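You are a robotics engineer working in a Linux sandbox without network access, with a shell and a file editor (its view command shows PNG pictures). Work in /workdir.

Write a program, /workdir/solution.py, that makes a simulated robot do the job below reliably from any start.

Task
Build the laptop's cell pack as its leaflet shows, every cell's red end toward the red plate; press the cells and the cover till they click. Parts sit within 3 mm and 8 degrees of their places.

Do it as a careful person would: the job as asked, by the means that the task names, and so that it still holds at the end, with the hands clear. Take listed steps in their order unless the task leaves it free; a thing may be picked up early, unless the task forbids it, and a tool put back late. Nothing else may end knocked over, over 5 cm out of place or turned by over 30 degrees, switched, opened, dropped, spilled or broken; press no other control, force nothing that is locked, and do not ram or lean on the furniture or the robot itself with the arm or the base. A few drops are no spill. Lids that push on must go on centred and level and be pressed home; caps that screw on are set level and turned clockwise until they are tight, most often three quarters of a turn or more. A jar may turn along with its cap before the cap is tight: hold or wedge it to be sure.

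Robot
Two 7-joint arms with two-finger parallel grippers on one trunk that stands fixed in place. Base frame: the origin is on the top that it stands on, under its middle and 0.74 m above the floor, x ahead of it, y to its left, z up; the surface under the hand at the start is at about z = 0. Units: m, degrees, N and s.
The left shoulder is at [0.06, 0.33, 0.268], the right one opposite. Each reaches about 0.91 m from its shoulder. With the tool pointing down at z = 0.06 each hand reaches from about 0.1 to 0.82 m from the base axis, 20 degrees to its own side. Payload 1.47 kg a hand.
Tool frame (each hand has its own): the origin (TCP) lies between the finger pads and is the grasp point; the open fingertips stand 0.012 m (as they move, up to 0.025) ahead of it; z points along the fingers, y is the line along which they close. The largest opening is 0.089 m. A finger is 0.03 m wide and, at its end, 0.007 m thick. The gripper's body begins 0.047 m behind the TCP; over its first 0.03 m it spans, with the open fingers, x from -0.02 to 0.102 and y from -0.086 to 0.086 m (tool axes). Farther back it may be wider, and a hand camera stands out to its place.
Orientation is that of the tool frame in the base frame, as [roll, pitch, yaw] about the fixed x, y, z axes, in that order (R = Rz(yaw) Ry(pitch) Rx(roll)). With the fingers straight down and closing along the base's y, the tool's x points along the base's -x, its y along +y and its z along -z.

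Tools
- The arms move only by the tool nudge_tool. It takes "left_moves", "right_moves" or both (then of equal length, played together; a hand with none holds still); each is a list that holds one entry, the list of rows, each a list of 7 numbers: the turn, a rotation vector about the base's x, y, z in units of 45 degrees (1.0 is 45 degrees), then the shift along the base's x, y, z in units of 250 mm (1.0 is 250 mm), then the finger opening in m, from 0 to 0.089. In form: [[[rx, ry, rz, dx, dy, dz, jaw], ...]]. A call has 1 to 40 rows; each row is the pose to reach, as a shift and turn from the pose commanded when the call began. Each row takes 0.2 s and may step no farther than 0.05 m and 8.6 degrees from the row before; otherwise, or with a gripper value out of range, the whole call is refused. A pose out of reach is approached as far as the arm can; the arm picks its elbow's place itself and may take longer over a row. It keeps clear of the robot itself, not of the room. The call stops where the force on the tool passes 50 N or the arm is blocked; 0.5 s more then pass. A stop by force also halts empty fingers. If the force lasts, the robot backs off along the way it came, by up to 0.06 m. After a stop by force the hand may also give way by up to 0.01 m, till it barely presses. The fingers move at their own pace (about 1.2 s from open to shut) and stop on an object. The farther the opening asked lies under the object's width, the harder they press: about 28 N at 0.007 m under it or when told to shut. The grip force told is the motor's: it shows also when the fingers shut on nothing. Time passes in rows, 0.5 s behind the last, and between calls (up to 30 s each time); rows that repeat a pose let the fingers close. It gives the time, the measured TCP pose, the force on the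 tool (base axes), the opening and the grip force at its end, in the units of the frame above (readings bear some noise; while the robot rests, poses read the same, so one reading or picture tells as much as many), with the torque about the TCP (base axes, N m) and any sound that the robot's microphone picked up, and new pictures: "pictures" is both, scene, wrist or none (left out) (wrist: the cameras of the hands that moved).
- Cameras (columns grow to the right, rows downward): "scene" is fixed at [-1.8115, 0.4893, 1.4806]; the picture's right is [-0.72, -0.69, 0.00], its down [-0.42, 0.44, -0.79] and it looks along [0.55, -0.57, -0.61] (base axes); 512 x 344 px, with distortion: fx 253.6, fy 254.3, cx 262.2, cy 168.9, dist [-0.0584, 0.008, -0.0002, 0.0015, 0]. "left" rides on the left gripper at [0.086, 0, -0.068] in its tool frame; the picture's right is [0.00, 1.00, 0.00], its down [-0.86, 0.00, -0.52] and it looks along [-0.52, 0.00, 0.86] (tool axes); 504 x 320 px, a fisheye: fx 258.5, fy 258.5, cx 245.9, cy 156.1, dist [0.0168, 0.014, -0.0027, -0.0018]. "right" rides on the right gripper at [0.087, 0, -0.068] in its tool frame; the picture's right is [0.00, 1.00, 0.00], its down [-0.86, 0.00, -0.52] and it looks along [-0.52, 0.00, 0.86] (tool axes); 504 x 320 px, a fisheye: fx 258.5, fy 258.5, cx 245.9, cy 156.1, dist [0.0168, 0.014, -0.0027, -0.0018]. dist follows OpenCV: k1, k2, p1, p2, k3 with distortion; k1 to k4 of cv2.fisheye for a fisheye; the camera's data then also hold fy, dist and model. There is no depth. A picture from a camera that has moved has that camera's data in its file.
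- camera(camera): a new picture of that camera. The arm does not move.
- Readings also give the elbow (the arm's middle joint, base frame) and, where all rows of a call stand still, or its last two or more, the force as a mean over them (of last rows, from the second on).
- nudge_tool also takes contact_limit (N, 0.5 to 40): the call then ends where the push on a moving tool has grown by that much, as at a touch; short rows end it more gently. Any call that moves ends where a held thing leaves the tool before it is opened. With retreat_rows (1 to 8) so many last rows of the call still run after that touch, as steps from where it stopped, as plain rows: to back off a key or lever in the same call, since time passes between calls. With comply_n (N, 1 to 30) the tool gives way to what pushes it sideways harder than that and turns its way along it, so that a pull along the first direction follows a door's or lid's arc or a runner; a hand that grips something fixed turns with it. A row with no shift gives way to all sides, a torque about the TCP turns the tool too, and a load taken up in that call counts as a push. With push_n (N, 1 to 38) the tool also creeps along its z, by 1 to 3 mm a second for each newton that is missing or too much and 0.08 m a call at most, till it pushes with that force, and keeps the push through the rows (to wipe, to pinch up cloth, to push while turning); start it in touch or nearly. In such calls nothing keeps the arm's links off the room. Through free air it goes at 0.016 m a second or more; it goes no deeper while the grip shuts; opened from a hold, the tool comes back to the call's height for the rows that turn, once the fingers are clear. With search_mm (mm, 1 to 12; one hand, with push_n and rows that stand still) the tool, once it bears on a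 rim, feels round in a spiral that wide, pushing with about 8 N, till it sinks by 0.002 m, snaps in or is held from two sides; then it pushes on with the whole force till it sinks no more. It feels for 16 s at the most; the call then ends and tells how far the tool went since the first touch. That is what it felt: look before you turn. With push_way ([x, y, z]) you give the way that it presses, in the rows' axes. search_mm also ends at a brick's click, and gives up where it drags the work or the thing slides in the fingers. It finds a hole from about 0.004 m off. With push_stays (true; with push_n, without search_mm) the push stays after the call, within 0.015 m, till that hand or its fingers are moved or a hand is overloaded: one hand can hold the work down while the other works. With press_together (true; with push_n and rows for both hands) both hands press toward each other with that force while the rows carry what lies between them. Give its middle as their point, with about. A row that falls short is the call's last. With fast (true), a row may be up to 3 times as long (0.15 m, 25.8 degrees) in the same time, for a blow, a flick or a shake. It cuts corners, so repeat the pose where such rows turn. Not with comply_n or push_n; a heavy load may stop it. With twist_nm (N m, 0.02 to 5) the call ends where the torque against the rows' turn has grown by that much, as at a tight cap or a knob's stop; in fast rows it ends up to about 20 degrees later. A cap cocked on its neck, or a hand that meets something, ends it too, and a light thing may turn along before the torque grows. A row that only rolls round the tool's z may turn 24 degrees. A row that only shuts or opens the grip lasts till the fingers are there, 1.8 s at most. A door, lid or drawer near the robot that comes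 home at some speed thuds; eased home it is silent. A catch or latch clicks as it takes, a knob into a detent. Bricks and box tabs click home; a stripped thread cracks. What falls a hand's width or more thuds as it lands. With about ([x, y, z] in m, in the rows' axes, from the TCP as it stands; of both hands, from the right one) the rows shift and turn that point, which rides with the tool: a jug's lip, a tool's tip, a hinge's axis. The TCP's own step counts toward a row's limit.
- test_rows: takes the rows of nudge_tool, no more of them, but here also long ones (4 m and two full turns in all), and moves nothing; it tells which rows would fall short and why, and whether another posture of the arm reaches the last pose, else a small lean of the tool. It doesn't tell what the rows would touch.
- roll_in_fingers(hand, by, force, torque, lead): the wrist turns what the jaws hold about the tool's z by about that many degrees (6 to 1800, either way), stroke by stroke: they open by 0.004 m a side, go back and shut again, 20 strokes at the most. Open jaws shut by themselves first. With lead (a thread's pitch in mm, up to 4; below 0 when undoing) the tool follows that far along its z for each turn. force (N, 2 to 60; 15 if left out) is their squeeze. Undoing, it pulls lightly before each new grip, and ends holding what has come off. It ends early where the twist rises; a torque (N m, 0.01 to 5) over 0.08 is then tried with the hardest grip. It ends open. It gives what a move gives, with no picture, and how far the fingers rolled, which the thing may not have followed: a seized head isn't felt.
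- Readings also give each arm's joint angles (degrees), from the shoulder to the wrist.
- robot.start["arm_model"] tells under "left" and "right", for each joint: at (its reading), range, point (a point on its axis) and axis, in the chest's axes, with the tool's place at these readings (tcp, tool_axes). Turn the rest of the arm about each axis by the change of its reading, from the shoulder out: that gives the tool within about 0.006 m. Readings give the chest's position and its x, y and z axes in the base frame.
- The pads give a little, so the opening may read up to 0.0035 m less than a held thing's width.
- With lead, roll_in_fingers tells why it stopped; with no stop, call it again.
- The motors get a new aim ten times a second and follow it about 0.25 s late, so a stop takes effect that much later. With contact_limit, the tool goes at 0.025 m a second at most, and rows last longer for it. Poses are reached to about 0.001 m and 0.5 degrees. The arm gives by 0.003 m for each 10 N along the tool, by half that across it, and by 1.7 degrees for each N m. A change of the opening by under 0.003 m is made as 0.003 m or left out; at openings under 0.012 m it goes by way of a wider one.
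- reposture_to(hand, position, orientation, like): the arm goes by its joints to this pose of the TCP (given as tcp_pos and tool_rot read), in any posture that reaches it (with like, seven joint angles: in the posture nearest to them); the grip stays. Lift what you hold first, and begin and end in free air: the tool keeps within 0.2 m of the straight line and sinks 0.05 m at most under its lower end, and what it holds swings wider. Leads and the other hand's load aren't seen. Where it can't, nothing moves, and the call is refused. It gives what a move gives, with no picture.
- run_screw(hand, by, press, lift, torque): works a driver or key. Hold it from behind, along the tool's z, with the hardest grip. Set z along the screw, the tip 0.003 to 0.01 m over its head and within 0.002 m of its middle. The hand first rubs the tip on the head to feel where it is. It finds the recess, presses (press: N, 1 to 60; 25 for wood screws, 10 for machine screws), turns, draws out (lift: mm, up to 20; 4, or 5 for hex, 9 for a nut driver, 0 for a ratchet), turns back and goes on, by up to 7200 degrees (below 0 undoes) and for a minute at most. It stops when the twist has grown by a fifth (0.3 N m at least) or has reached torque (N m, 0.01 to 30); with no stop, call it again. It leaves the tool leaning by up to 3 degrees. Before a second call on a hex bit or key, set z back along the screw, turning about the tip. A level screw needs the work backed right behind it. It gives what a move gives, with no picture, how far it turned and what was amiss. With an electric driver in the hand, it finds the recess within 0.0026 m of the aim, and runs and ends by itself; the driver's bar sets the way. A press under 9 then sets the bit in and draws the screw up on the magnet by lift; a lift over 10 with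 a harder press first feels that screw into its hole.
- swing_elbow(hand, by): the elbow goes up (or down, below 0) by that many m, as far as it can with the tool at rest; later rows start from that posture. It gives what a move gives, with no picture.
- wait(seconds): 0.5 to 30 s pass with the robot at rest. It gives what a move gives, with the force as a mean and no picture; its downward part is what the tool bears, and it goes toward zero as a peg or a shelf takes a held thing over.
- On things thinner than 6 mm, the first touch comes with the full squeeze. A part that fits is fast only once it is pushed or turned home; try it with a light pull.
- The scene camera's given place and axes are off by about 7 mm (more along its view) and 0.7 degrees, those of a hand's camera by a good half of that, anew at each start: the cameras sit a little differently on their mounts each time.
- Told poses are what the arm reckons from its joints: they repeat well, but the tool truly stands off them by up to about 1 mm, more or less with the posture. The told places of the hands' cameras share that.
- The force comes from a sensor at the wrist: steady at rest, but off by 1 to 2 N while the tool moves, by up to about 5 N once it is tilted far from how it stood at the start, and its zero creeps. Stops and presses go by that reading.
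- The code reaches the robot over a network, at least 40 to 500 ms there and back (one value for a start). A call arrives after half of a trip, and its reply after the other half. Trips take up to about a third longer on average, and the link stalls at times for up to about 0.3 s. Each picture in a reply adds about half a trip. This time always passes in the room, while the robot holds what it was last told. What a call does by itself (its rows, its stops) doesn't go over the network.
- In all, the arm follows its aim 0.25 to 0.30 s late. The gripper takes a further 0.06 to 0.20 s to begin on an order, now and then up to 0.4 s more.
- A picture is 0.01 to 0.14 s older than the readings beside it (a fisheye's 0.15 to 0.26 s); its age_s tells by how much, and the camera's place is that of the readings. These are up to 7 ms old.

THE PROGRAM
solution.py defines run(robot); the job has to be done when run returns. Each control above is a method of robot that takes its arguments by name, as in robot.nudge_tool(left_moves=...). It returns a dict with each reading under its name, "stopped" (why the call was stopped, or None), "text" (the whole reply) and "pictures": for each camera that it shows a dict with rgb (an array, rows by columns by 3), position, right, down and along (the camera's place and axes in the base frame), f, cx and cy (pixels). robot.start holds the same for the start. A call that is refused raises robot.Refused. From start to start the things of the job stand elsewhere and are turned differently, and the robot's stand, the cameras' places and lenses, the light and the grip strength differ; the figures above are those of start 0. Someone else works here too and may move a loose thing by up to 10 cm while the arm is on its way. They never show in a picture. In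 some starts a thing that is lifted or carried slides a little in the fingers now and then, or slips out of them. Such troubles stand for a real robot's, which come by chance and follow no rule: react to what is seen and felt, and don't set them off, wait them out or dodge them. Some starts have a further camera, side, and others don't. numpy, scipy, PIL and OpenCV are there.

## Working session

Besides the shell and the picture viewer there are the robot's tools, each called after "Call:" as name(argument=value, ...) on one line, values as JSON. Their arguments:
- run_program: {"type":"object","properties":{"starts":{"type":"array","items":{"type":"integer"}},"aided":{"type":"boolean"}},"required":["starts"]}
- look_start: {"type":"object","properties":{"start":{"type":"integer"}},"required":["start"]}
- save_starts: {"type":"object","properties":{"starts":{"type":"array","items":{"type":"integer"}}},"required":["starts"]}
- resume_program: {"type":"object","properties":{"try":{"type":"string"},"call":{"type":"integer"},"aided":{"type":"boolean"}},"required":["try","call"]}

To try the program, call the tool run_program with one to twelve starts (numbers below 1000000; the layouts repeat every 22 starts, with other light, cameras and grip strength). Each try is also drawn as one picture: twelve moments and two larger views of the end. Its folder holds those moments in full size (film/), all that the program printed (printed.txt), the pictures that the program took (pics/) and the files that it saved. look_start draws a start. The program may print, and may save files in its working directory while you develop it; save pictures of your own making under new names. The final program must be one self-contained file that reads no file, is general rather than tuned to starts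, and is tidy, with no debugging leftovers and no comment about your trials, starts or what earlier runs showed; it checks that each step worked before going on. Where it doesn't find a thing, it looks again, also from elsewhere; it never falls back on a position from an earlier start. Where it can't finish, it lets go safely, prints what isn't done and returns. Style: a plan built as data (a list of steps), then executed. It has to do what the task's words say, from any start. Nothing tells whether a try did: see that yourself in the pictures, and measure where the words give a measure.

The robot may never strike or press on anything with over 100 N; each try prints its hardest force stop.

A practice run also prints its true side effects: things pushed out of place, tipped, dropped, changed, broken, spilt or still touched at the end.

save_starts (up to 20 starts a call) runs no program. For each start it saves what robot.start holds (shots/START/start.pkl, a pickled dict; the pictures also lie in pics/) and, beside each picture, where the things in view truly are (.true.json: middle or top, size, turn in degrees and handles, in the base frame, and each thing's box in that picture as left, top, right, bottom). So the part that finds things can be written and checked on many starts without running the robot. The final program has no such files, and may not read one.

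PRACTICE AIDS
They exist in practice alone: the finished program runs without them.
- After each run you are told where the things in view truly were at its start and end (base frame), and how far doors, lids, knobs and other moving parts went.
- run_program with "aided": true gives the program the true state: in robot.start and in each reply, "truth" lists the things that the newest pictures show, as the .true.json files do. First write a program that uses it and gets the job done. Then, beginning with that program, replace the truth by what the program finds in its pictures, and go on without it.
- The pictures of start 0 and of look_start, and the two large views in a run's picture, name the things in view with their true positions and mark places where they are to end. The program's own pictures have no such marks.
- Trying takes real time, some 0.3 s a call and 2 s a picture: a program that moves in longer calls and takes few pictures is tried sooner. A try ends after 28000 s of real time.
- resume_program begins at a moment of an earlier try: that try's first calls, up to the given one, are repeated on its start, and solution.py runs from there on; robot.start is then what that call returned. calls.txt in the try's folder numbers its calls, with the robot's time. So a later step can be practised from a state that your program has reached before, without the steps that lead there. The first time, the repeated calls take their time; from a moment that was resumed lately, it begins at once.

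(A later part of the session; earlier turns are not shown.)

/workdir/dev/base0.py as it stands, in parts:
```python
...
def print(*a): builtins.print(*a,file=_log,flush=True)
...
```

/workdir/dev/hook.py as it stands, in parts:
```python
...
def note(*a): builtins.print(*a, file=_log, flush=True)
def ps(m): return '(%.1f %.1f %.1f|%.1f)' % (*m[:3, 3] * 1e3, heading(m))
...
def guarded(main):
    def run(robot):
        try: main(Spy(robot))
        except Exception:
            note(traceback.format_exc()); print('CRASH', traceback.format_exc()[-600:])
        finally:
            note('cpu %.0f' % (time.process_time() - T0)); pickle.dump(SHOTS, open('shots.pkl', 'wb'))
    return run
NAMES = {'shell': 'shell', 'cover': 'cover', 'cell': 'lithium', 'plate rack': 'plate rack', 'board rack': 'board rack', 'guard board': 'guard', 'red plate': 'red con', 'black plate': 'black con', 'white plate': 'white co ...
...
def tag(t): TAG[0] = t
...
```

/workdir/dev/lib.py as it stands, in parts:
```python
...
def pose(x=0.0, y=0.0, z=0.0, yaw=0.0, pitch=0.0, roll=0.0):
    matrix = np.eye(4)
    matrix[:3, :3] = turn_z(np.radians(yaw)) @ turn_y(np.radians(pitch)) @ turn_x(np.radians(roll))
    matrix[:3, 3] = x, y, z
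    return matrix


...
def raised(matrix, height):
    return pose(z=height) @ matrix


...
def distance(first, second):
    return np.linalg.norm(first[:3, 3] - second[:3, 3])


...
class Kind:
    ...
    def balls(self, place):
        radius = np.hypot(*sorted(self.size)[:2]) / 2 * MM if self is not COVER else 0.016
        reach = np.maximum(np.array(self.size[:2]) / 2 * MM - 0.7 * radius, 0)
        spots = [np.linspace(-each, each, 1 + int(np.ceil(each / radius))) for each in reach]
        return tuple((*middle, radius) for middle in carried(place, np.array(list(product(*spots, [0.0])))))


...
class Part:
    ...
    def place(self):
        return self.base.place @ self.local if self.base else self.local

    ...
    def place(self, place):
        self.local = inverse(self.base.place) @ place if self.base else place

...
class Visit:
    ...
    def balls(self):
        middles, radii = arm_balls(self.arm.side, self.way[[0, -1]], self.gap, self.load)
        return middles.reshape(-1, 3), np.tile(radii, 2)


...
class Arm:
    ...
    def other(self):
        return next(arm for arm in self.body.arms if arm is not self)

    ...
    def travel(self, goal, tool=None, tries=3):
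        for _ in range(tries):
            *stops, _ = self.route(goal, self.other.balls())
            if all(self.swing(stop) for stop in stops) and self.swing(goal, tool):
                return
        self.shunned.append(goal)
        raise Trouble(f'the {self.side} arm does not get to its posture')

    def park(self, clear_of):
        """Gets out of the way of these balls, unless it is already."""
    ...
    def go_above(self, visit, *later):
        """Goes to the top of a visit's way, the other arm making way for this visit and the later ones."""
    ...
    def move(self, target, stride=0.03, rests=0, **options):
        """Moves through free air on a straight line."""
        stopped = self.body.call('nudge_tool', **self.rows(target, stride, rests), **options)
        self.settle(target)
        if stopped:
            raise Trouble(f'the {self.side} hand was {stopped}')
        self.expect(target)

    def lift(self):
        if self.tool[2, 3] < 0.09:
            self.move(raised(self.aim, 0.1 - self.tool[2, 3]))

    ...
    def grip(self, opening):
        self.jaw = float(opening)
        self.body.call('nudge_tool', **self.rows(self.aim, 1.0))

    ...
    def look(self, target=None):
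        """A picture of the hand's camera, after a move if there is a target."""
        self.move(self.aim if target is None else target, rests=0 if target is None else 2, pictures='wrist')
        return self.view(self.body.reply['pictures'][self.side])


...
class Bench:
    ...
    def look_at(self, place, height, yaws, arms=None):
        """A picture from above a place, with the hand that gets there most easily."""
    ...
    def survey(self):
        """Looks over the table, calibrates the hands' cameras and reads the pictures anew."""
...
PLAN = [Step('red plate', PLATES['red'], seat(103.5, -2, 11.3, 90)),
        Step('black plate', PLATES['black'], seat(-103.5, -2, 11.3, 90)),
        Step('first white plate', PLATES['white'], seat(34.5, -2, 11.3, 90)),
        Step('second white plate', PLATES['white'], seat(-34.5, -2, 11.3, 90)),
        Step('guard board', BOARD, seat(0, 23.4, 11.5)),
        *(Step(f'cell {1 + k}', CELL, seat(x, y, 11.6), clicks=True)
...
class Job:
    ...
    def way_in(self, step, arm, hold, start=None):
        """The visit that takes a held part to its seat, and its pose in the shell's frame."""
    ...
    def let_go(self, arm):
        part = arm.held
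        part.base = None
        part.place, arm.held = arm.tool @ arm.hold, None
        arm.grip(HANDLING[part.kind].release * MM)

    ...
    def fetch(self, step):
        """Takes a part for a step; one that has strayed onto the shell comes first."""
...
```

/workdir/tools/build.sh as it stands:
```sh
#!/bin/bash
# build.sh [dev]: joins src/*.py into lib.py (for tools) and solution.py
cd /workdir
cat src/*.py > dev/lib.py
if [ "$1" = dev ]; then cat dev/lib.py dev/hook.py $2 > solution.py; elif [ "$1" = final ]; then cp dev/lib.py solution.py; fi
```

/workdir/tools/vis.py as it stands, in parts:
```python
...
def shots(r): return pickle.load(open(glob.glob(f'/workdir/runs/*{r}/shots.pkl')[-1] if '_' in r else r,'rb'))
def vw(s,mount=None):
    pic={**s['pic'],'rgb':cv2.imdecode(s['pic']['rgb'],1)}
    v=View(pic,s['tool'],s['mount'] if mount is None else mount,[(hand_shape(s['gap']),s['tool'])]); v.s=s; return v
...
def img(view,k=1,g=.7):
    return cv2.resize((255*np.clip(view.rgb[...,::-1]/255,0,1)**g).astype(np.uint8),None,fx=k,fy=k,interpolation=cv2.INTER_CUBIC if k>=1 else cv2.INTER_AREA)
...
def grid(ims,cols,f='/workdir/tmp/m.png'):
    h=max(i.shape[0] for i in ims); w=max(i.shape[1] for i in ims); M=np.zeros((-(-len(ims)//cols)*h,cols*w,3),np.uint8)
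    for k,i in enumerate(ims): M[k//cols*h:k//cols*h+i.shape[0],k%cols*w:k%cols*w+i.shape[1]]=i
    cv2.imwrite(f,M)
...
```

```bash
cd /workdir && cat dev/hook.py dev/exp10.py && cat tools/vis.py tools/rep.sh tools/lg.sh tools/ed.py; ls runs | tail -30
```

```text
# ================================================================ development hook
import pickle, time, traceback, builtins
np.set_printoptions(precision=2, suppress=True, linewidth=200)
_log = open('log.txt', 'w'); SHOTS = []; TAG = ['']; T0 = time.process_time(); TRUTH = {}
def note(*a): builtins.print(*a, file=_log, flush=True)
def ps(m): return '(%.1f %.1f %.1f|%.1f)' % (*m[:3, 3] * 1e3, heading(m))
def things(r):
    t = r.get('truth')
    return (t['things'] if isinstance(t, dict) else t) or []
class Spy:
    def __init__(s, robot): s.r = robot; s.start = robot.start; s.Refused = robot.Refused; s.n = 0; s.last = robot.start
    def __getattr__(s, name):
        def call(**k):
            s.n += 1
            try: r = getattr(s.r, name)(**k)
            except s.Refused as e:
                note(f'#{s.n} {name} REFUSED', e, np.round(k['like']) if 'like' in k else ''); raise
            if name == 'test_rows':
                note(f'#{s.n} test', r['text'][:300]); return r
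            s.last = r
            h = k.get('hand') or ('left' if 'left_moves' in k else 'right')
            x = ''
            if name == 'reposture_to': x = 'J%s off %.0f' % (np.round(r[h + '_joint angles']).astype(int), abs(np.array(k['like']) - r[h + '_joint angles']).max())
            elif name == 'nudge_tool':
                w = np.array(k[h + '_moves'][0]); x = 'd%s r%.1f n%d%s%s' % (w[-1, 3:6] * 250, np.linalg.norm(w[-1, :3]) * 45, len(w), ' lim%g' % k['contact_limit'] if 'contact_limit' in k else '', ' PIC%d' % len(SHOTS) if 'pictures' in k else '')
            note(f"  #{s.n} t{r['time_s']:.0f} {name[:3]} {h[0]} {x} -> {np.array(r[h + '_tcp_pos']) * 1e3} g{r[h + '_finger_gap'] * 1e3:.1f} F{np.array(r[h + '_force'])}", r.get('heard') or '', 'STOP ' + r['stopped'][:150] if r['stopped'] else '')
            if r['stopped'] and 'as much as was asked' not in r['stopped']: note('!! STOP', s.n, r['stopped'][:200])
            return r
        return call
_view = Arm.view
def view_(self, picture):
    v = _view(self, picture); v.n = len(SHOTS); v.truth = things(self.body.reply)
    SHOTS.append(dict(pic={**picture, 'rgb': cv2.imencode('.png', picture['rgb'])[1]}, tool=self.tool, mount=self.mount.copy(), gap=self.gap, hand=self.side, tag=TAG[0], truth=v.truth,
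                      held=self.held and self.held.kind.name, hold=self.hold, call=self.body.robot.n, joints=[a.joints for a in self.body.arms]))
    return v
Arm.view = view_
def guarded(main):
    def run(robot):
        try: main(Spy(robot))
        except Exception:
            note(traceback.format_exc()); print('CRASH', traceback.format_exc()[-600:])
        finally:
            note('cpu %.0f' % (time.process_time() - T0)); pickle.dump(SHOTS, open('shots.pkl', 'wb'))
    return run
NAMES = {'shell': 'shell', 'cover': 'cover', 'cell': 'lithium', 'plate rack': 'plate rack', 'board rack': 'board rack', 'guard board': 'guard', 'red plate': 'red con', 'black plate': 'black con', 'white plate': 'white con'}
def versus(kind, place, view):
    ts = [t for t in getattr(view, 'truth', []) if NAMES.get(kind.name, '?') in t['name'] and 'centre' in t]
    if not ts: return ''
    t = min(ts, key=lambda t: np.linalg.norm(place[:3, 3] - t['centre']))
    d = place[:3, :3].T @ (place[:3, 3] - t['centre']) * 1e3
    a = (heading(place) - t['yaw'] - (90 if 'plate' in kind.name and 'rack' not in kind.name else 0) + 180) % 360 - 180
    return 'ERR[%.1f %.1f %.1f|%.1f] tilt%s' % (*d[:2], 0 if 'rack' in kind.name or kind is SHELL else d[2], a, t['tilt'])
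def spy(cls, name, after=None, before=None):
    f = getattr(cls, name)
    def g(self, *a, **k):
        if before: before(self, *a, **k)
        try: r = f(self, *a, **k)
        except Trouble as e:
            if not hasattr(e, 'seen'): note('!! TROUBLE in', name, ':', e); e.seen = 1
            raise
        if after: after(r, self, *a, **k)
        return r
    setattr(cls, name, g)
LAST = []
_fit = fit
def fit(views, shape, guess, slack, reaches=(8, 4, 2, 2), covers=()):
    r = _fit(views, shape, guess, slack, reaches, covers); LAST.append(r); return r
def fits():
    s = ' '.join('%.2f/%d' % (r.match, r.count) for r in LAST[-6:]); LAST.clear(); return s
def tag(t): TAG[0] = t
spy(Bench, 'track', lambda r, s, p, v, *a: note('   track', p.kind.name, r, ps(p.place), 'p%.1f' % -np.degrees(p.place[2, 0]), versus(p.kind, p.place, v[-1]), fits()))
spy(Bench, 'register', lambda r, s, k, v: note('   register', k.name, [ps(p.place) for p in s.every(k)], fits() and ''))
spy(Bench, 'calibrate_on', lambda r, s, a, p: note('   calibrated', a.side, p.kind.name, r, (inverse(CAMERA_MOUNT) @ a.mount)[:3, 3] * 1e3, np.degrees(difference(CAMERA_MOUNT, a.mount)[1]), ps(p.place), fits()), lambda s, a, p: tag('cal'))
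spy(Room, 'find_stands', lambda r, s, v: note('   room', s.walls, [ps(p) for p in s.stands]))
spy(Job, 'advance', None, lambda s, st: (note('== STEP', st.name, 'cpu %.0f' % (time.process_time() - T0)), tag(st.name)))
spy(Job, 'take', None, lambda s, g, v, *l: note(' take', g.part.kind.name, ps(g.part.place), v.arm.side, 'grasp', ps(g.tool), 'lean %.0f %.0f' % tuple(np.degrees(g.tool[2, :2])), 'open %.0f' % (g.opening * 1e3), 'cost %.1f %.1f' % (g.cost, v.cost), ['%.1f' % x.cost for x in l]))
def rel(a, b): d = inverse(a) @ b; return '[%.1f %.1f %.1f|p%.1f y%.1f]' % (*d[:3, 3] * 1e3, -np.degrees(d[2, 0]), heading(d))
OLD = [0]
spy(Job, 'measure_hold', lambda r, s, a, v: note('   hold', a.held.kind.name, 'CHANGED' * (not np.allclose(OLD[0], a.tool @ a.hold)), rel(OLD[0], a.tool @ a.hold), fits()), lambda s, a, v: OLD.__setitem__(0, a.tool @ a.hold))
LASTV = lambda: type('V', (), dict(truth=SHOTS[-1]['truth']))
spy(Job, 'line_up', lambda r, s, a, *_: note('   book', a.held.kind.name, versus(a.held.kind, a.tool @ a.hold, LASTV())))
spy(Job, 'reach_over', lambda r, s, *a: note('   over', r[0].side, ps(r[1]), 'lean %.0f' % np.degrees(np.arccos(min(1, -r[1][2, 2])))))
spy(Arm, 'wiggle', lambda r, s: note('   wiggled', ps(s.tool)))
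for n in ('insert', 'draw_out', 'press_home', 'lay_down', 'withdraw'): spy(Job, n, None, lambda s, *a, n=n: note(' ' + n))
for n in ('find_plates', 'find_board'): spy(Bench, n, lambda r, s, rack: note('   racked', [(p.kind.name, ps(p.local)) for p in s.parts if p.base is rack]))
for n in ('recover', 'search'): spy(Bench, n, None, lambda s, *a, n=n: note(' ' + n))
for n in ('travel', 'park', 'move', 'feel'): spy(Arm, n)
spy(Job, 'fetch', lambda r, s, st: s.body.leeway and note('!! leeway', s.body.leeway))
spy(Bench, 'roomy_place', lambda r, s: note('   roomy', ps(s.shell.place), ps(r)))

def upturned(arm, gap):
    tools = [pose(x, shoulder(arm.side)[1] * k, z, yaw) @ pose(pitch=65) @ pose(yaw=way)
             for x, k, z, yaw, way in product((0.35, 0.5), (0.3, 1), (0.4, 0.55), (-60, -30, 0, 30, 60), (90, -90))]
    return min(filter(None, (arm.visit(t, 0.0, gap) for t in tools)), key=lambda v: v.cost)
def tr(arm, key):
    for t in things(arm.body.reply):
        if key in t['name']: print('   ', t['name'], t['centre'], t['yaw'], t['tilt'], 'in tool', carried(inverse(arm.tool), np.array(t['centre'])) * 1e3); return t
def main(robot):
    job = Job(robot); body = job.body; L, R = body.arms; body.room.stands = [pose(.498, .108, 0, -91), pose(.5, -.6, 0, -90)]; body.room.walls = np.array([.77, .58])
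    L.jaw = 0.0
    yaw = heading(L.tool)
    L.look(pose(.187, .114, .08, 82) @ DOWN); t = tr(L, 'red con'); tr(L, 'shell')
    L.move(pose(.187, .114, .05, 82) @ DOWN); L.feel(pose(.187, .114, .022, 82) @ DOWN, 2.0)
    rows = np.zeros((20, 7)); rows[:, 3] = np.linspace(-2, -40, 20) * MM / .25; rows[:, 4] = np.linspace(1, 20, 20) * MM / .25
    body.call('nudge_tool', left_moves=[rows.tolist()], push_n=3); L.aim = L.tool
    print(ps(L.tool), L.reading('force'))
    L.move(raised(L.aim, .02)); L.look(raised(L.aim, .03)); t = tr(L, 'red con'); tr(L, 'shell')
    L.grip(.026)
    shape = Shape(Solid(box((-23.45, 23.45), (-8.8, 8.8), (-1.35, 1.35)), 'red', 1.5 * MM))
    v = L.look(); f = max((fit([v], shape, pose(*t['centre'][:2], 1.35 * MM, a), FLAT) for a in range(0, 180, 10)), key=lambda f: f.match); print('fit', ps(f.place), f.match)
    tool = min((f.place @ pose(z=.0245 - .00135, yaw=a) @ DOWN for a in (0, 180)), key=lambda m: np.linalg.norm(difference(L.tool, m)[1]))
    v = L.look(raised(tool, .03)); f = fit([v], shape, f.place, FLAT); print('fit', ps(f.place), f.match)
    tool = min((f.place @ pose(z=.0245 - .00135, yaw=a) @ DOWN for a in (0, 180)), key=lambda m: np.linalg.norm(difference(L.tool, m)[1]))
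    L.move(raised(tool, .01)); print(L.feel(raised(tool, -3 * MM), 2.0, 1 * MM), ps(L.tool), L.reading('force'))
    L.grip(.008); print('gap', L.gap)
    L.move(raised(L.aim, .015), 5 * MM); L.look(raised(L.aim, .06)); print('gap', L.gap); tr(L, 'red con')
    vis = upturned(L, .02); print('up', ps(vis.tool), vis.cost, np.degrees(vis.way[0]))
    L.go_above(vis); L.look(); print('gap', L.gap); tr(L, 'red con')
    L.grip(.024); L.look(); tr(L, 'red con')
    L.grip(0.0); L.look(); print('gap', L.gap); tr(L, 'red con')
    vis = min(filter(None, (L.visit(pose(.15, .17, .0245 + .004, a) @ DOWN, RISE, .013) for a in (0, 90, 180, 270))), key=lambda v: v.cost)
    L.go_above(vis); L.look(raised(vis.tool, .02)); tr(L, 'red con'); L.move(vis.tool, 5 * MM)
    L.grip(.012); L.look(); tr(L, 'red con'); L.move(raised(L.aim, .0075), 2 * MM); L.look(); L.grip(0.0); L.look(); print('gap', L.gap); tr(L, 'red con')
    L.look(raised(L.aim, .03)); tr(L, 'red con')
run = guarded(main)
import sys; sys.path.insert(0,'/workdir/dev')
from lib import *
import pickle,glob,time
np.set_printoptions(precision=2,suppress=True,linewidth=170)
def tool_of(p,r):
    m=np.eye(4); m[:3,:3]=Rotation.from_euler('xyz',r,degrees=True).as_matrix(); m[:3,3]=p; return m
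def he_mount(x):
    m=CAMERA_MOUNT@small_move([0,0,0,*x[3:6]]); m[:3,3]+=np.array(x[:3])*MM; return m
def ps(m): return '(%.1f %.1f %.1f|%.1f)' % (*m[:3, 3] * 1e3, heading(m))
def shots(r): return pickle.load(open(glob.glob(f'/workdir/runs/*{r}/shots.pkl')[-1] if '_' in r else r,'rb'))
def vw(s,mount=None):
    pic={**s['pic'],'rgb':cv2.imdecode(s['pic']['rgb'],1)}
    v=View(pic,s['tool'],s['mount'] if mount is None else mount,[(hand_shape(s['gap']),s['tool'])]); v.s=s; return v
def tpose(t): return pose(*t['centre'],yaw=t['yaw'])
def img(view,k=1,g=.7):
    return cv2.resize((255*np.clip(view.rgb[...,::-1]/255,0,1)**g).astype(np.uint8),None,fx=k,fy=k,interpolation=cv2.INTER_CUBIC if k>=1 else cv2.INTER_AREA)
def draw(view,items,k=2,crop=None,g=.7,rot=True):
    im=img(view,k,g); allp=[]
    for shape,place,covers in items:
        e=find_edges(view,shape,place,2,covers); px=view.pixels(carried(place,e.points)); m=e.misses(place); allp.append(px)
        for p,c,d in zip(px,e.clear,m):
            cv2.circle(im,tuple(int(round(v*16)) for v in (p+.5)*k-.5),14,(0,255,255) if c and abs(d)<1 else (255,0,255),-1,cv2.LINE_AA,4)
    if crop:
        p=np.vstack(allp); c=(p.min(0)+p.max(0))/2*k if len(p) else np.zeros(2)
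        im=cv2.getRectSubPix(im,crop,(float(round(c[0])),float(round(c[1]))))
    return im[::-1,::-1].copy() if rot else im
def grid(ims,cols,f='/workdir/tmp/m.png'):
    h=max(i.shape[0] for i in ims); w=max(i.shape[1] for i in ims); M=np.zeros((-(-len(ims)//cols)*h,cols*w,3),np.uint8)
    for k,i in enumerate(ims): M[k//cols*h:k//cols*h+i.shape[0],k%cols*w:k%cols*w+i.shape[1]]=i
    cv2.imwrite(f,M)
def label(im,t):
    im=np.ascontiguousarray(im); cv2.putText(im,t,(3,14),0,.45,(0,0,0),3); cv2.putText(im,t,(3,14),0,.45,(255,255,255),1); return im
#!/bin/bash
# rep.sh batch: troubles and doubtful checks of each run
for d in $(ls -d /workdir/runs/${1}_*); do
  echo "$(basename $d): $(tail -1 $d/printed.txt | cut -c1-80) | $(grep -o '#[0-9]* t[0-9]*' $d/log.txt | tail -1) $(tail -1 $d/log.txt | cut -c1-40) refused $(grep -c REFUSED $d/log.txt) offers $(grep -c '   book' $d/log.txt)"
  awk '/== STEP/{s=$3" "$4} /!! |CHANGED|wiggled| lay_down/{print "    " NR, s, substr($0,2,130)} /   book.*ERR/{ t=$0; sub(/.*ERR\[/,"",t); split(t,e,/[ |]/); if (e[1]^2>6.25 || e[3]^2>9) print "    " NR, s, substr($0,3,100)} /calibrated.*False/{print "    " NR, substr($0,3,50)}' $d/log.txt | sed 's/TROUBLE in //' | head -${2:-12}
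done
#!/bin/bash
# lg.sh run 'step regex' [n] [all]: the log from the first such step on
f=$(ls -d /workdir/runs/*$1 | tail -1)/log.txt
if [ -n "$4" ]; then awk "/== STEP $2/{p=1} p" $f; else awk "/== STEP $2/{p=1} p" $f | grep -v '^  #'; fi | cut -c1-190 | head -${3:-40}
def sub(p,*pairs):
    s=open(p).read()
    for a,b in zip(pairs[::2],pairs[1::2]):
        assert s.count(a)==1,(p,a,s.count(a)); s=s.replace(a,b)
    open(p,'w').write(s)
def between(p,a,b,new):
    s=open(p).read(); i=s.index(a); j=s.index(b,i) if b else len(s); open(p,'w').write(s[:i]+new+s[j:])
021_start7
021_start8
022_start17
023_start3
024_start3
025_start3
026_start0
026_start10
026_start13
026_start2
026_start4
026_start5
026_start6
026_start7
027_start2
028_start2
029_start2
030_start1
030_start11
030_start12
030_start2
030_start6
030_start9
031_start14
031_start15
031_start16
031_start24
031_start28
031_start34
032_start15
```

```bash
cd /workdir && cat > tools/t1.py <<'E'
from vis import *
ims=[]
for r,tags in (('031_start34',None),('031_start15',None),('031_start16',None)):
    S=shots(r)
    print(r,[(i,s['tag'],s['held'],round(s['tool'][2,3]*1e3)) for i,s in enumerate(S)][16:44])
E
cd tools && python3 t1.py
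```

```text
031_start34 [(16, 'cal', None, 100), (17, 'cal', None, 100), (18, 'red plate', None, 120), (19, 'red plate', None, 112), (20, 'red plate', None, 73), (21, 'red plate', 'red plate', 108), (22, 'red plate', 'red plate', 74), (23, 'red plate', None, 75), (24, 'black plate', None, 111), (25, 'black plate', None, 73), (26, 'black plate', 'black plate', 109), (27, 'black plate', 'black plate', 73), (28, 'black plate', None, 75), (29, 'first white plate', None, 111), (30, 'first white plate', None, 73), (31, 'first white plate', 'white plate', 109), (32, 'first white plate', 'white plate', 74), (33, 'first white plate', None, 75), (34, 'second white plate', None, 111), (35, 'second white plate', None, 73), (36, 'second white plate', None, 120), (37, 'second white plate', None, 120), (38, 'second white plate', None, 120), (39, 'second white plate', None, 120), (40, 'second white plate', None, 120), (41, 'second white plate', None, 120), (42, 'second white plate', None, 120), (43, 'second white plate', None, 120)]
031_start15 [(16, 'cal', None, 101), (17, 'cal', None, 100), (18, 'cal', None, 100), (19, 'cal', None, 101), (20, 'red plate', None, 120), (21, 'red plate', None, 111), (22, 'red plate', None, 73), (23, 'red plate', None, 74), (24, 'red plate', None, 120), (25, 'red plate', None, 120), (26, 'red plate', None, 120), (27, 'red plate', None, 120), (28, 'red plate', None, 120), (29, 'red plate', None, 120), (30, 'red plate', None, 120), (31, 'red plate', None, 120), (32, 'red plate', None, 120), (33, 'red plate', None, 120)]
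031_start16 [(16, 'cal', None, 100), (17, 'cal', None, 100), (18, 'cal', None, 100), (19, 'cal', None, 100), (20, 'red plate', None, 120), (21, 'red plate', None, 111), (22, 'red plate', None, 73), (23, 'red plate', 'red plate', 109), (24, 'red plate', 'red plate', 74), (25, 'red plate', None, 74), (26, 'black plate', None, 110), (27, 'black plate', None, 72), (28, 'black plate', None, 119), (29, 'black plate', None, 119), (30, 'black plate', None, 119), (31, 'black plate', None, 119), (32, 'black plate', None, 119), (33, 'black plate', None, 119), (34, 'black plate', None, 119), (35, 'black plate', None, 119), (36, 'black plate', None, 119), (37, 'black plate', None, 119), (38, 'black plate', None, 119)]
```

```bash
cd /workdir && cat > tools/t1.py <<'E'
from vis import *
A=shots('031_start34'); B=shots('031_start15'); C=shots('031_start16')
ims=[img(vw(s),1.5)[::-1,::-1] for s in (A[18],A[20],A[36],B[23],C[28],B[20])]
grid(ims,2)
E
cd tools && python3 t1.py; cat /workdir/runs/032_start15/log.txt | head -30; cat /workdir/runs/032_start15/printed.txt | head -12
```

```text
  #1 t170 nud l d[-47.    2.5 -20.1] r89.0 n14 PIC0 -> [187.9 114.2  80.6] g0.0 F[0.4 0.2 0.3]  
  #2 t172 nud l d[ -0.2   0.  -30. ] r0.0 n2 -> [187.7 113.9  50. ] g0.0 F[0.2 0.2 0.2]  
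  #3 t175 nud l d[  0.   0. -28.] r0.0 n19 lim2 -> [187.5 113.6  35.3] g0.0 F[0.1 0.1 1.2]  STOP stopped in row 12 (left hand): the force on the tool changed by as much as was asked; the commanded pose now lies on the row's line, as far along as t
  #4 t180 nud l d[-40.  20.   0.] r0.0 n20 -> [148.3 133.   24.3] g0.0 F[ 2.1 -0.6  2.9]  
  #5 t181 nud l d[ 0.  0. 20.] r0.0 n1 -> [146.9 134.3  42.5] g0.0 F[0.3 0.1 0.4]  
  #6 t183 nud l d[ 0.  0. 30.] r0.0 n3 PIC1 -> [147.4 134.6  72.7] g0.0 F[0.2 0.  0.2]  
  #7 t185 nud l d[0. 0. 0.] r0.0 n1 -> [147.4 134.5  72.6] g26.1 F[0.3 0.  0.1]  
  #8 t186 nud l d[0. 0. 0.] r0.0 n1 PIC2 -> [147.4 134.5  72.6] g26.1 F[0.3 0.1 0.1]  
  #9 t190 nud l d[ 39.24 -22.84 -18.7 ] r76.4 n12 PIC3 -> [186.3 111.5  54.6] g26.1 F[0.2 0.1 0.5]  
  #10 t191 nud l d[ -3.47   5.6  -20.  ] r15.5 n2 -> [183.  117.   33.9] g26.1 F[0.3 0.2 0.2]  
  #11 t194 nud l d[  0.   0. -13.] r0.1 n13 lim2 -> [183.  116.7  30.1] g26.1 F[0.1 0.1 0.7]  STOP stopped in row 7 (left hand): the force on the tool changed by as much as was asked; the commanded pose now lies on the row's line, as far along as th
  #12 t195 nud l d[0. 0. 0.] r0.0 n1 -> [182.9 116.7  30.3] g17.7 F[0.3 0.5 1.2]  
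  #13 t197 nud l d[ 0.  0. 15.] r0.0 n4 -> [183.1 116.9  44.9] g17.7 F[ 0.3 -0.2  0. ]  
  #14 t199 nud l d[ 0.  0. 60.] r0.0 n4 PIC4 -> [183.3 116.9 105.2] g17.7 F[0.2 0.  0. ]  
  #15 t202 rep l J[ 28 -36  24 161  54  54  -9] off 1 -> [192.   33.3 168.7] g17.7 F[ 0.3 -0.2  0. ]  
  #16 t203 rep l J[ 24 -32  14 153  80  58 -20] off 1 -> [262.3 -26.2 279.3] g17.7 F[0.1 0.1 0.4]  
  #17 t206 rep l J[ 19 -28   5 145 105  63 -31] off 1 -> [379.6 -12.5 415.1] g17.7 F[ 0.1 -0.1  0.2]  
  #18 t207 rep l J[ 15 -24  -4 138 132  67 -42] off 1 -> [499.5  99.  550.1] g17.7 F[ 0.   0.  -0.1]  
  #19 t209 nud l d[0. 0. 0.] r0.0 n1 PIC5 -> [499.3  98.7 550. ] g17.7 F[0.6 0.3 0. ]  
  #20 t211 nud l d[0. 0. 0.] r0.0 n1 -> [500.4  98.6 549.6] g23.7 F[0.3 0.2 0. ]  
  #21 t212 nud l d[0. 0. 0.] r0.0 n1 PIC6 -> [500.3  98.6 549.6] g23.7 F[0.3 0.3 0.1]  
  #22 t214 nud l d[0. 0. 0.] r0.0 n1 -> [500.3  98.7 549.6] g2.7 F[0.3 0.2 0. ]  
  #23 t216 nud l d[0. 0. 0.] r0.0 n1 PIC7 -> [500.3  98.7 549.6] g2.7 F[0.2 0.3 0.2]  
  #24 t218 rep l J[ 44 -25 -13 144 130  45 -43] off 0 -> [437.8  -6.2 412.3] g2.7 F[0.3 0.2 0.3]  
  #25 t219 rep l J[ 70 -24 -19 151 128  26 -42] off 4 -> [318.7 -57.7 271.8] g2.7 F[-0.1 -0.1  0.6]  
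  #26 t221 rep l J[110 -37 -40 157 126 -17 -43] off 3 -> [225.   22.9 165.2] g2.7 F[0.1 0.1 0.7]  
  #27 t223 rep l J[147 -46 -62 161 131 -57 -53] off 3 -> [149.8 169.9  98.6] g2.7 F[0.8 0.7 0.3]  
  #28 t225 nud l d[  0.   0. -50.] r0.0 n4 PIC8 -> [150.2 170.4  48.4] g2.7 F[0.3 0.  0.4]  
  #29 t227 nud l d[  0.   0. -20.] r0.0 n4 -> [150.2 170.1  29. ] g2.7 F[ 0.3 -0.1  0.5]  
  #30 t229 nud l d[0. 0. 0.] r0.0 n1 -> [150.  170.1  28.7] g12.0 F[0.3 0.  0.3]  
    red contact plate [0.187, 0.114, 0.008] 172.0 83 in tool [ 0.45  0.61 72.6 ]
    lower battery shell [0.218, 0.01, 0.006] 82.0 0 in tool [ 98.97 -44.91  74.27]
(148.3 133.0 24.3|-98.3) [ 2.1 -0.6  2.9]
    red contact plate [0.187, 0.114, 0.008] 172.0 83 in tool [ 14.85 -42.36  64.53]
    lower battery shell [0.218, 0.01, 0.006] 82.0 0 in tool [113.37 -87.88  66.2 ]
fit (186.8 111.1 1.4|158.1) 0.21739130434782608
fit (183.4 116.7 1.4|142.6) 0.49382716049382713
True (183.0 116.7 30.1|-37.1) [0.1 0.1 0.7]
gap 0.0177
gap 0.0177
    red contact plate [0.187, 0.114, 0.083] 173.0 82 in tool [ 4.7   0.09 22.2 ]
up (500.0 99.0 550.0|30.0) 0.4878428313067975 [ 14.14 -24.31  -3.38 137.66 131.28  67.34 -42.  ]
```

View /workdir/tmp/m.png

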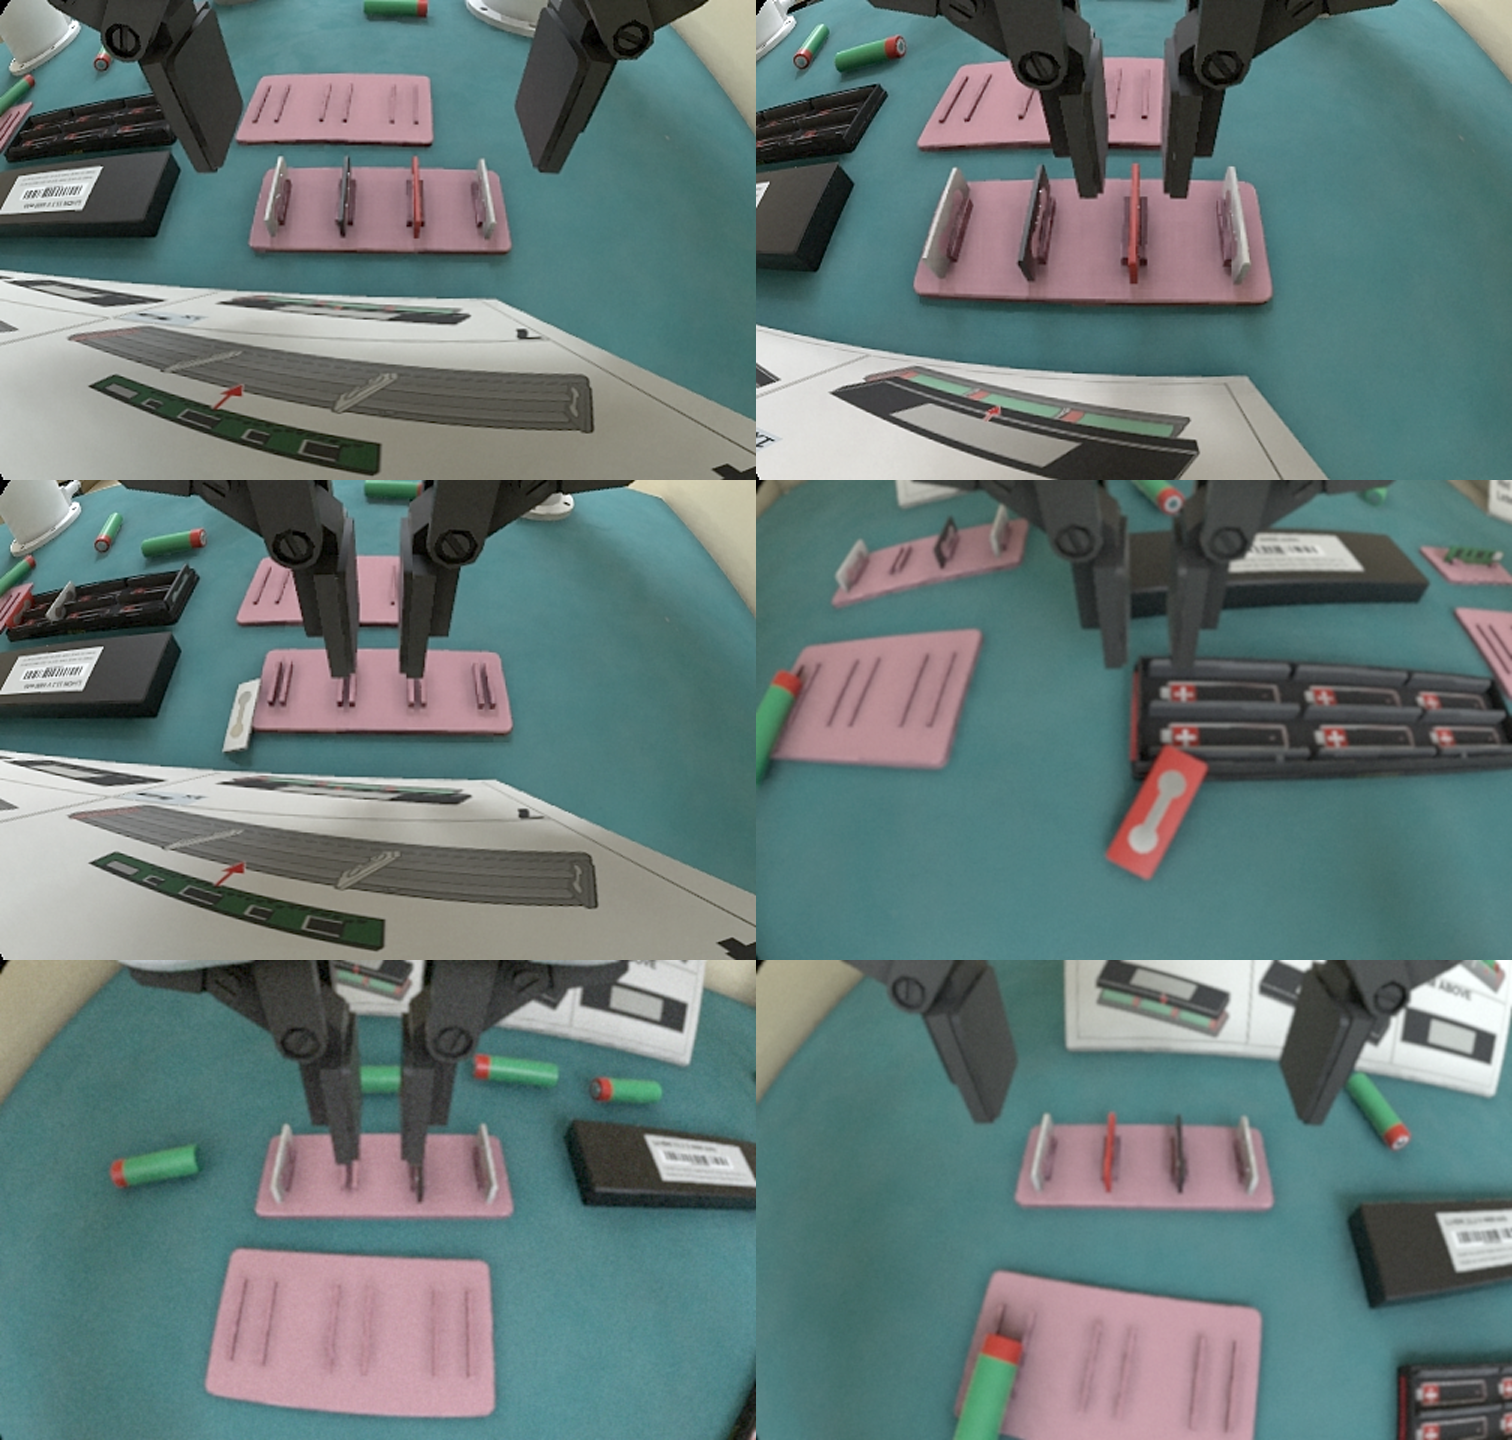

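```bash
cd /workdir && cat > dev/exp11.py <<'E'

def main(robot):
    job = Job(robot); body = job.body; bench = job.bench
    bench.survey()
    rng = np.random.default_rng(int(abs(robot.start['left_tcp_pos'][0]) * 1e5))
    for step in PLAN[:5]:
        try:
            tag(step.name)
            for a in body.arms: a.shunned, a.barred = [], []
            job.fetch(step); arm = job.carrier; part = arm.held
            put, seating = job.way_in(step, arm, arm.hold)
            mode = rng.integers(4) if put else 0
            if mode in (1, 3):
                arm.other.park(put.balls())
                f = rng.uniform(.1, .7) if mode == 1 else rng.uniform(.7, .95)
                arm.travel(arm.joints + f * (put.way[-1] - arm.joints))
            elif mode == 2:
                arm.go_above(put)
            if mode in (0, 2):
                arm.move(raised(arm.aim, -rng.uniform(0, .035)) @ pose(*rng.uniform(-.004, .004, 2), 0, 0, *rng.uniform(-6, 6, 2)))
            note('DROP', step.name, mode, ps(arm.tool)); job.let_go(arm); bench.parts.remove(part); arm.lift(); arm.grip(.06)
            tag('far ' + step.kind.name); v = bench.look_at(part.place, .22, (0, 90, 180, 270))
            ts = [t for t in v.truth if NAMES[step.kind.name] in t['name'] and 'centre' in t and (abs(t['tilt']) > 3 or t['centre'][2] < .0125 or t['centre'][2] > .0155)]
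            if not ts: print(step.name, mode, 'not lying'); continue
            t = min(ts, key=lambda t: np.linalg.norm(np.array(t['centre'])[:2] - part.place[:2, 3]))
            print(step.name, mode, 'from', ps(part.place), 'to', t['centre'], t['tilt'])
            tag('near ' + step.kind.name); v = bench.look_at(pose(*t['centre']), .11, (0, 45, 90, 135, 180, 225, 270, 315))
            arm = min(body.arms, key=lambda a: distance(a.tool, v.tool)); c = arm.aim.copy()
            for w in (1, -1): arm.look(c @ pose(y=w * .05))
        except Trouble as e:
            print(step.name, e)
            for a in body.arms:
                if a.held: job.let_go(a)
                with suppress(Trouble): a.lift()
run = guarded(main)
E
tools/build.sh dev dev/exp11.py
```

```text
(no output)
```

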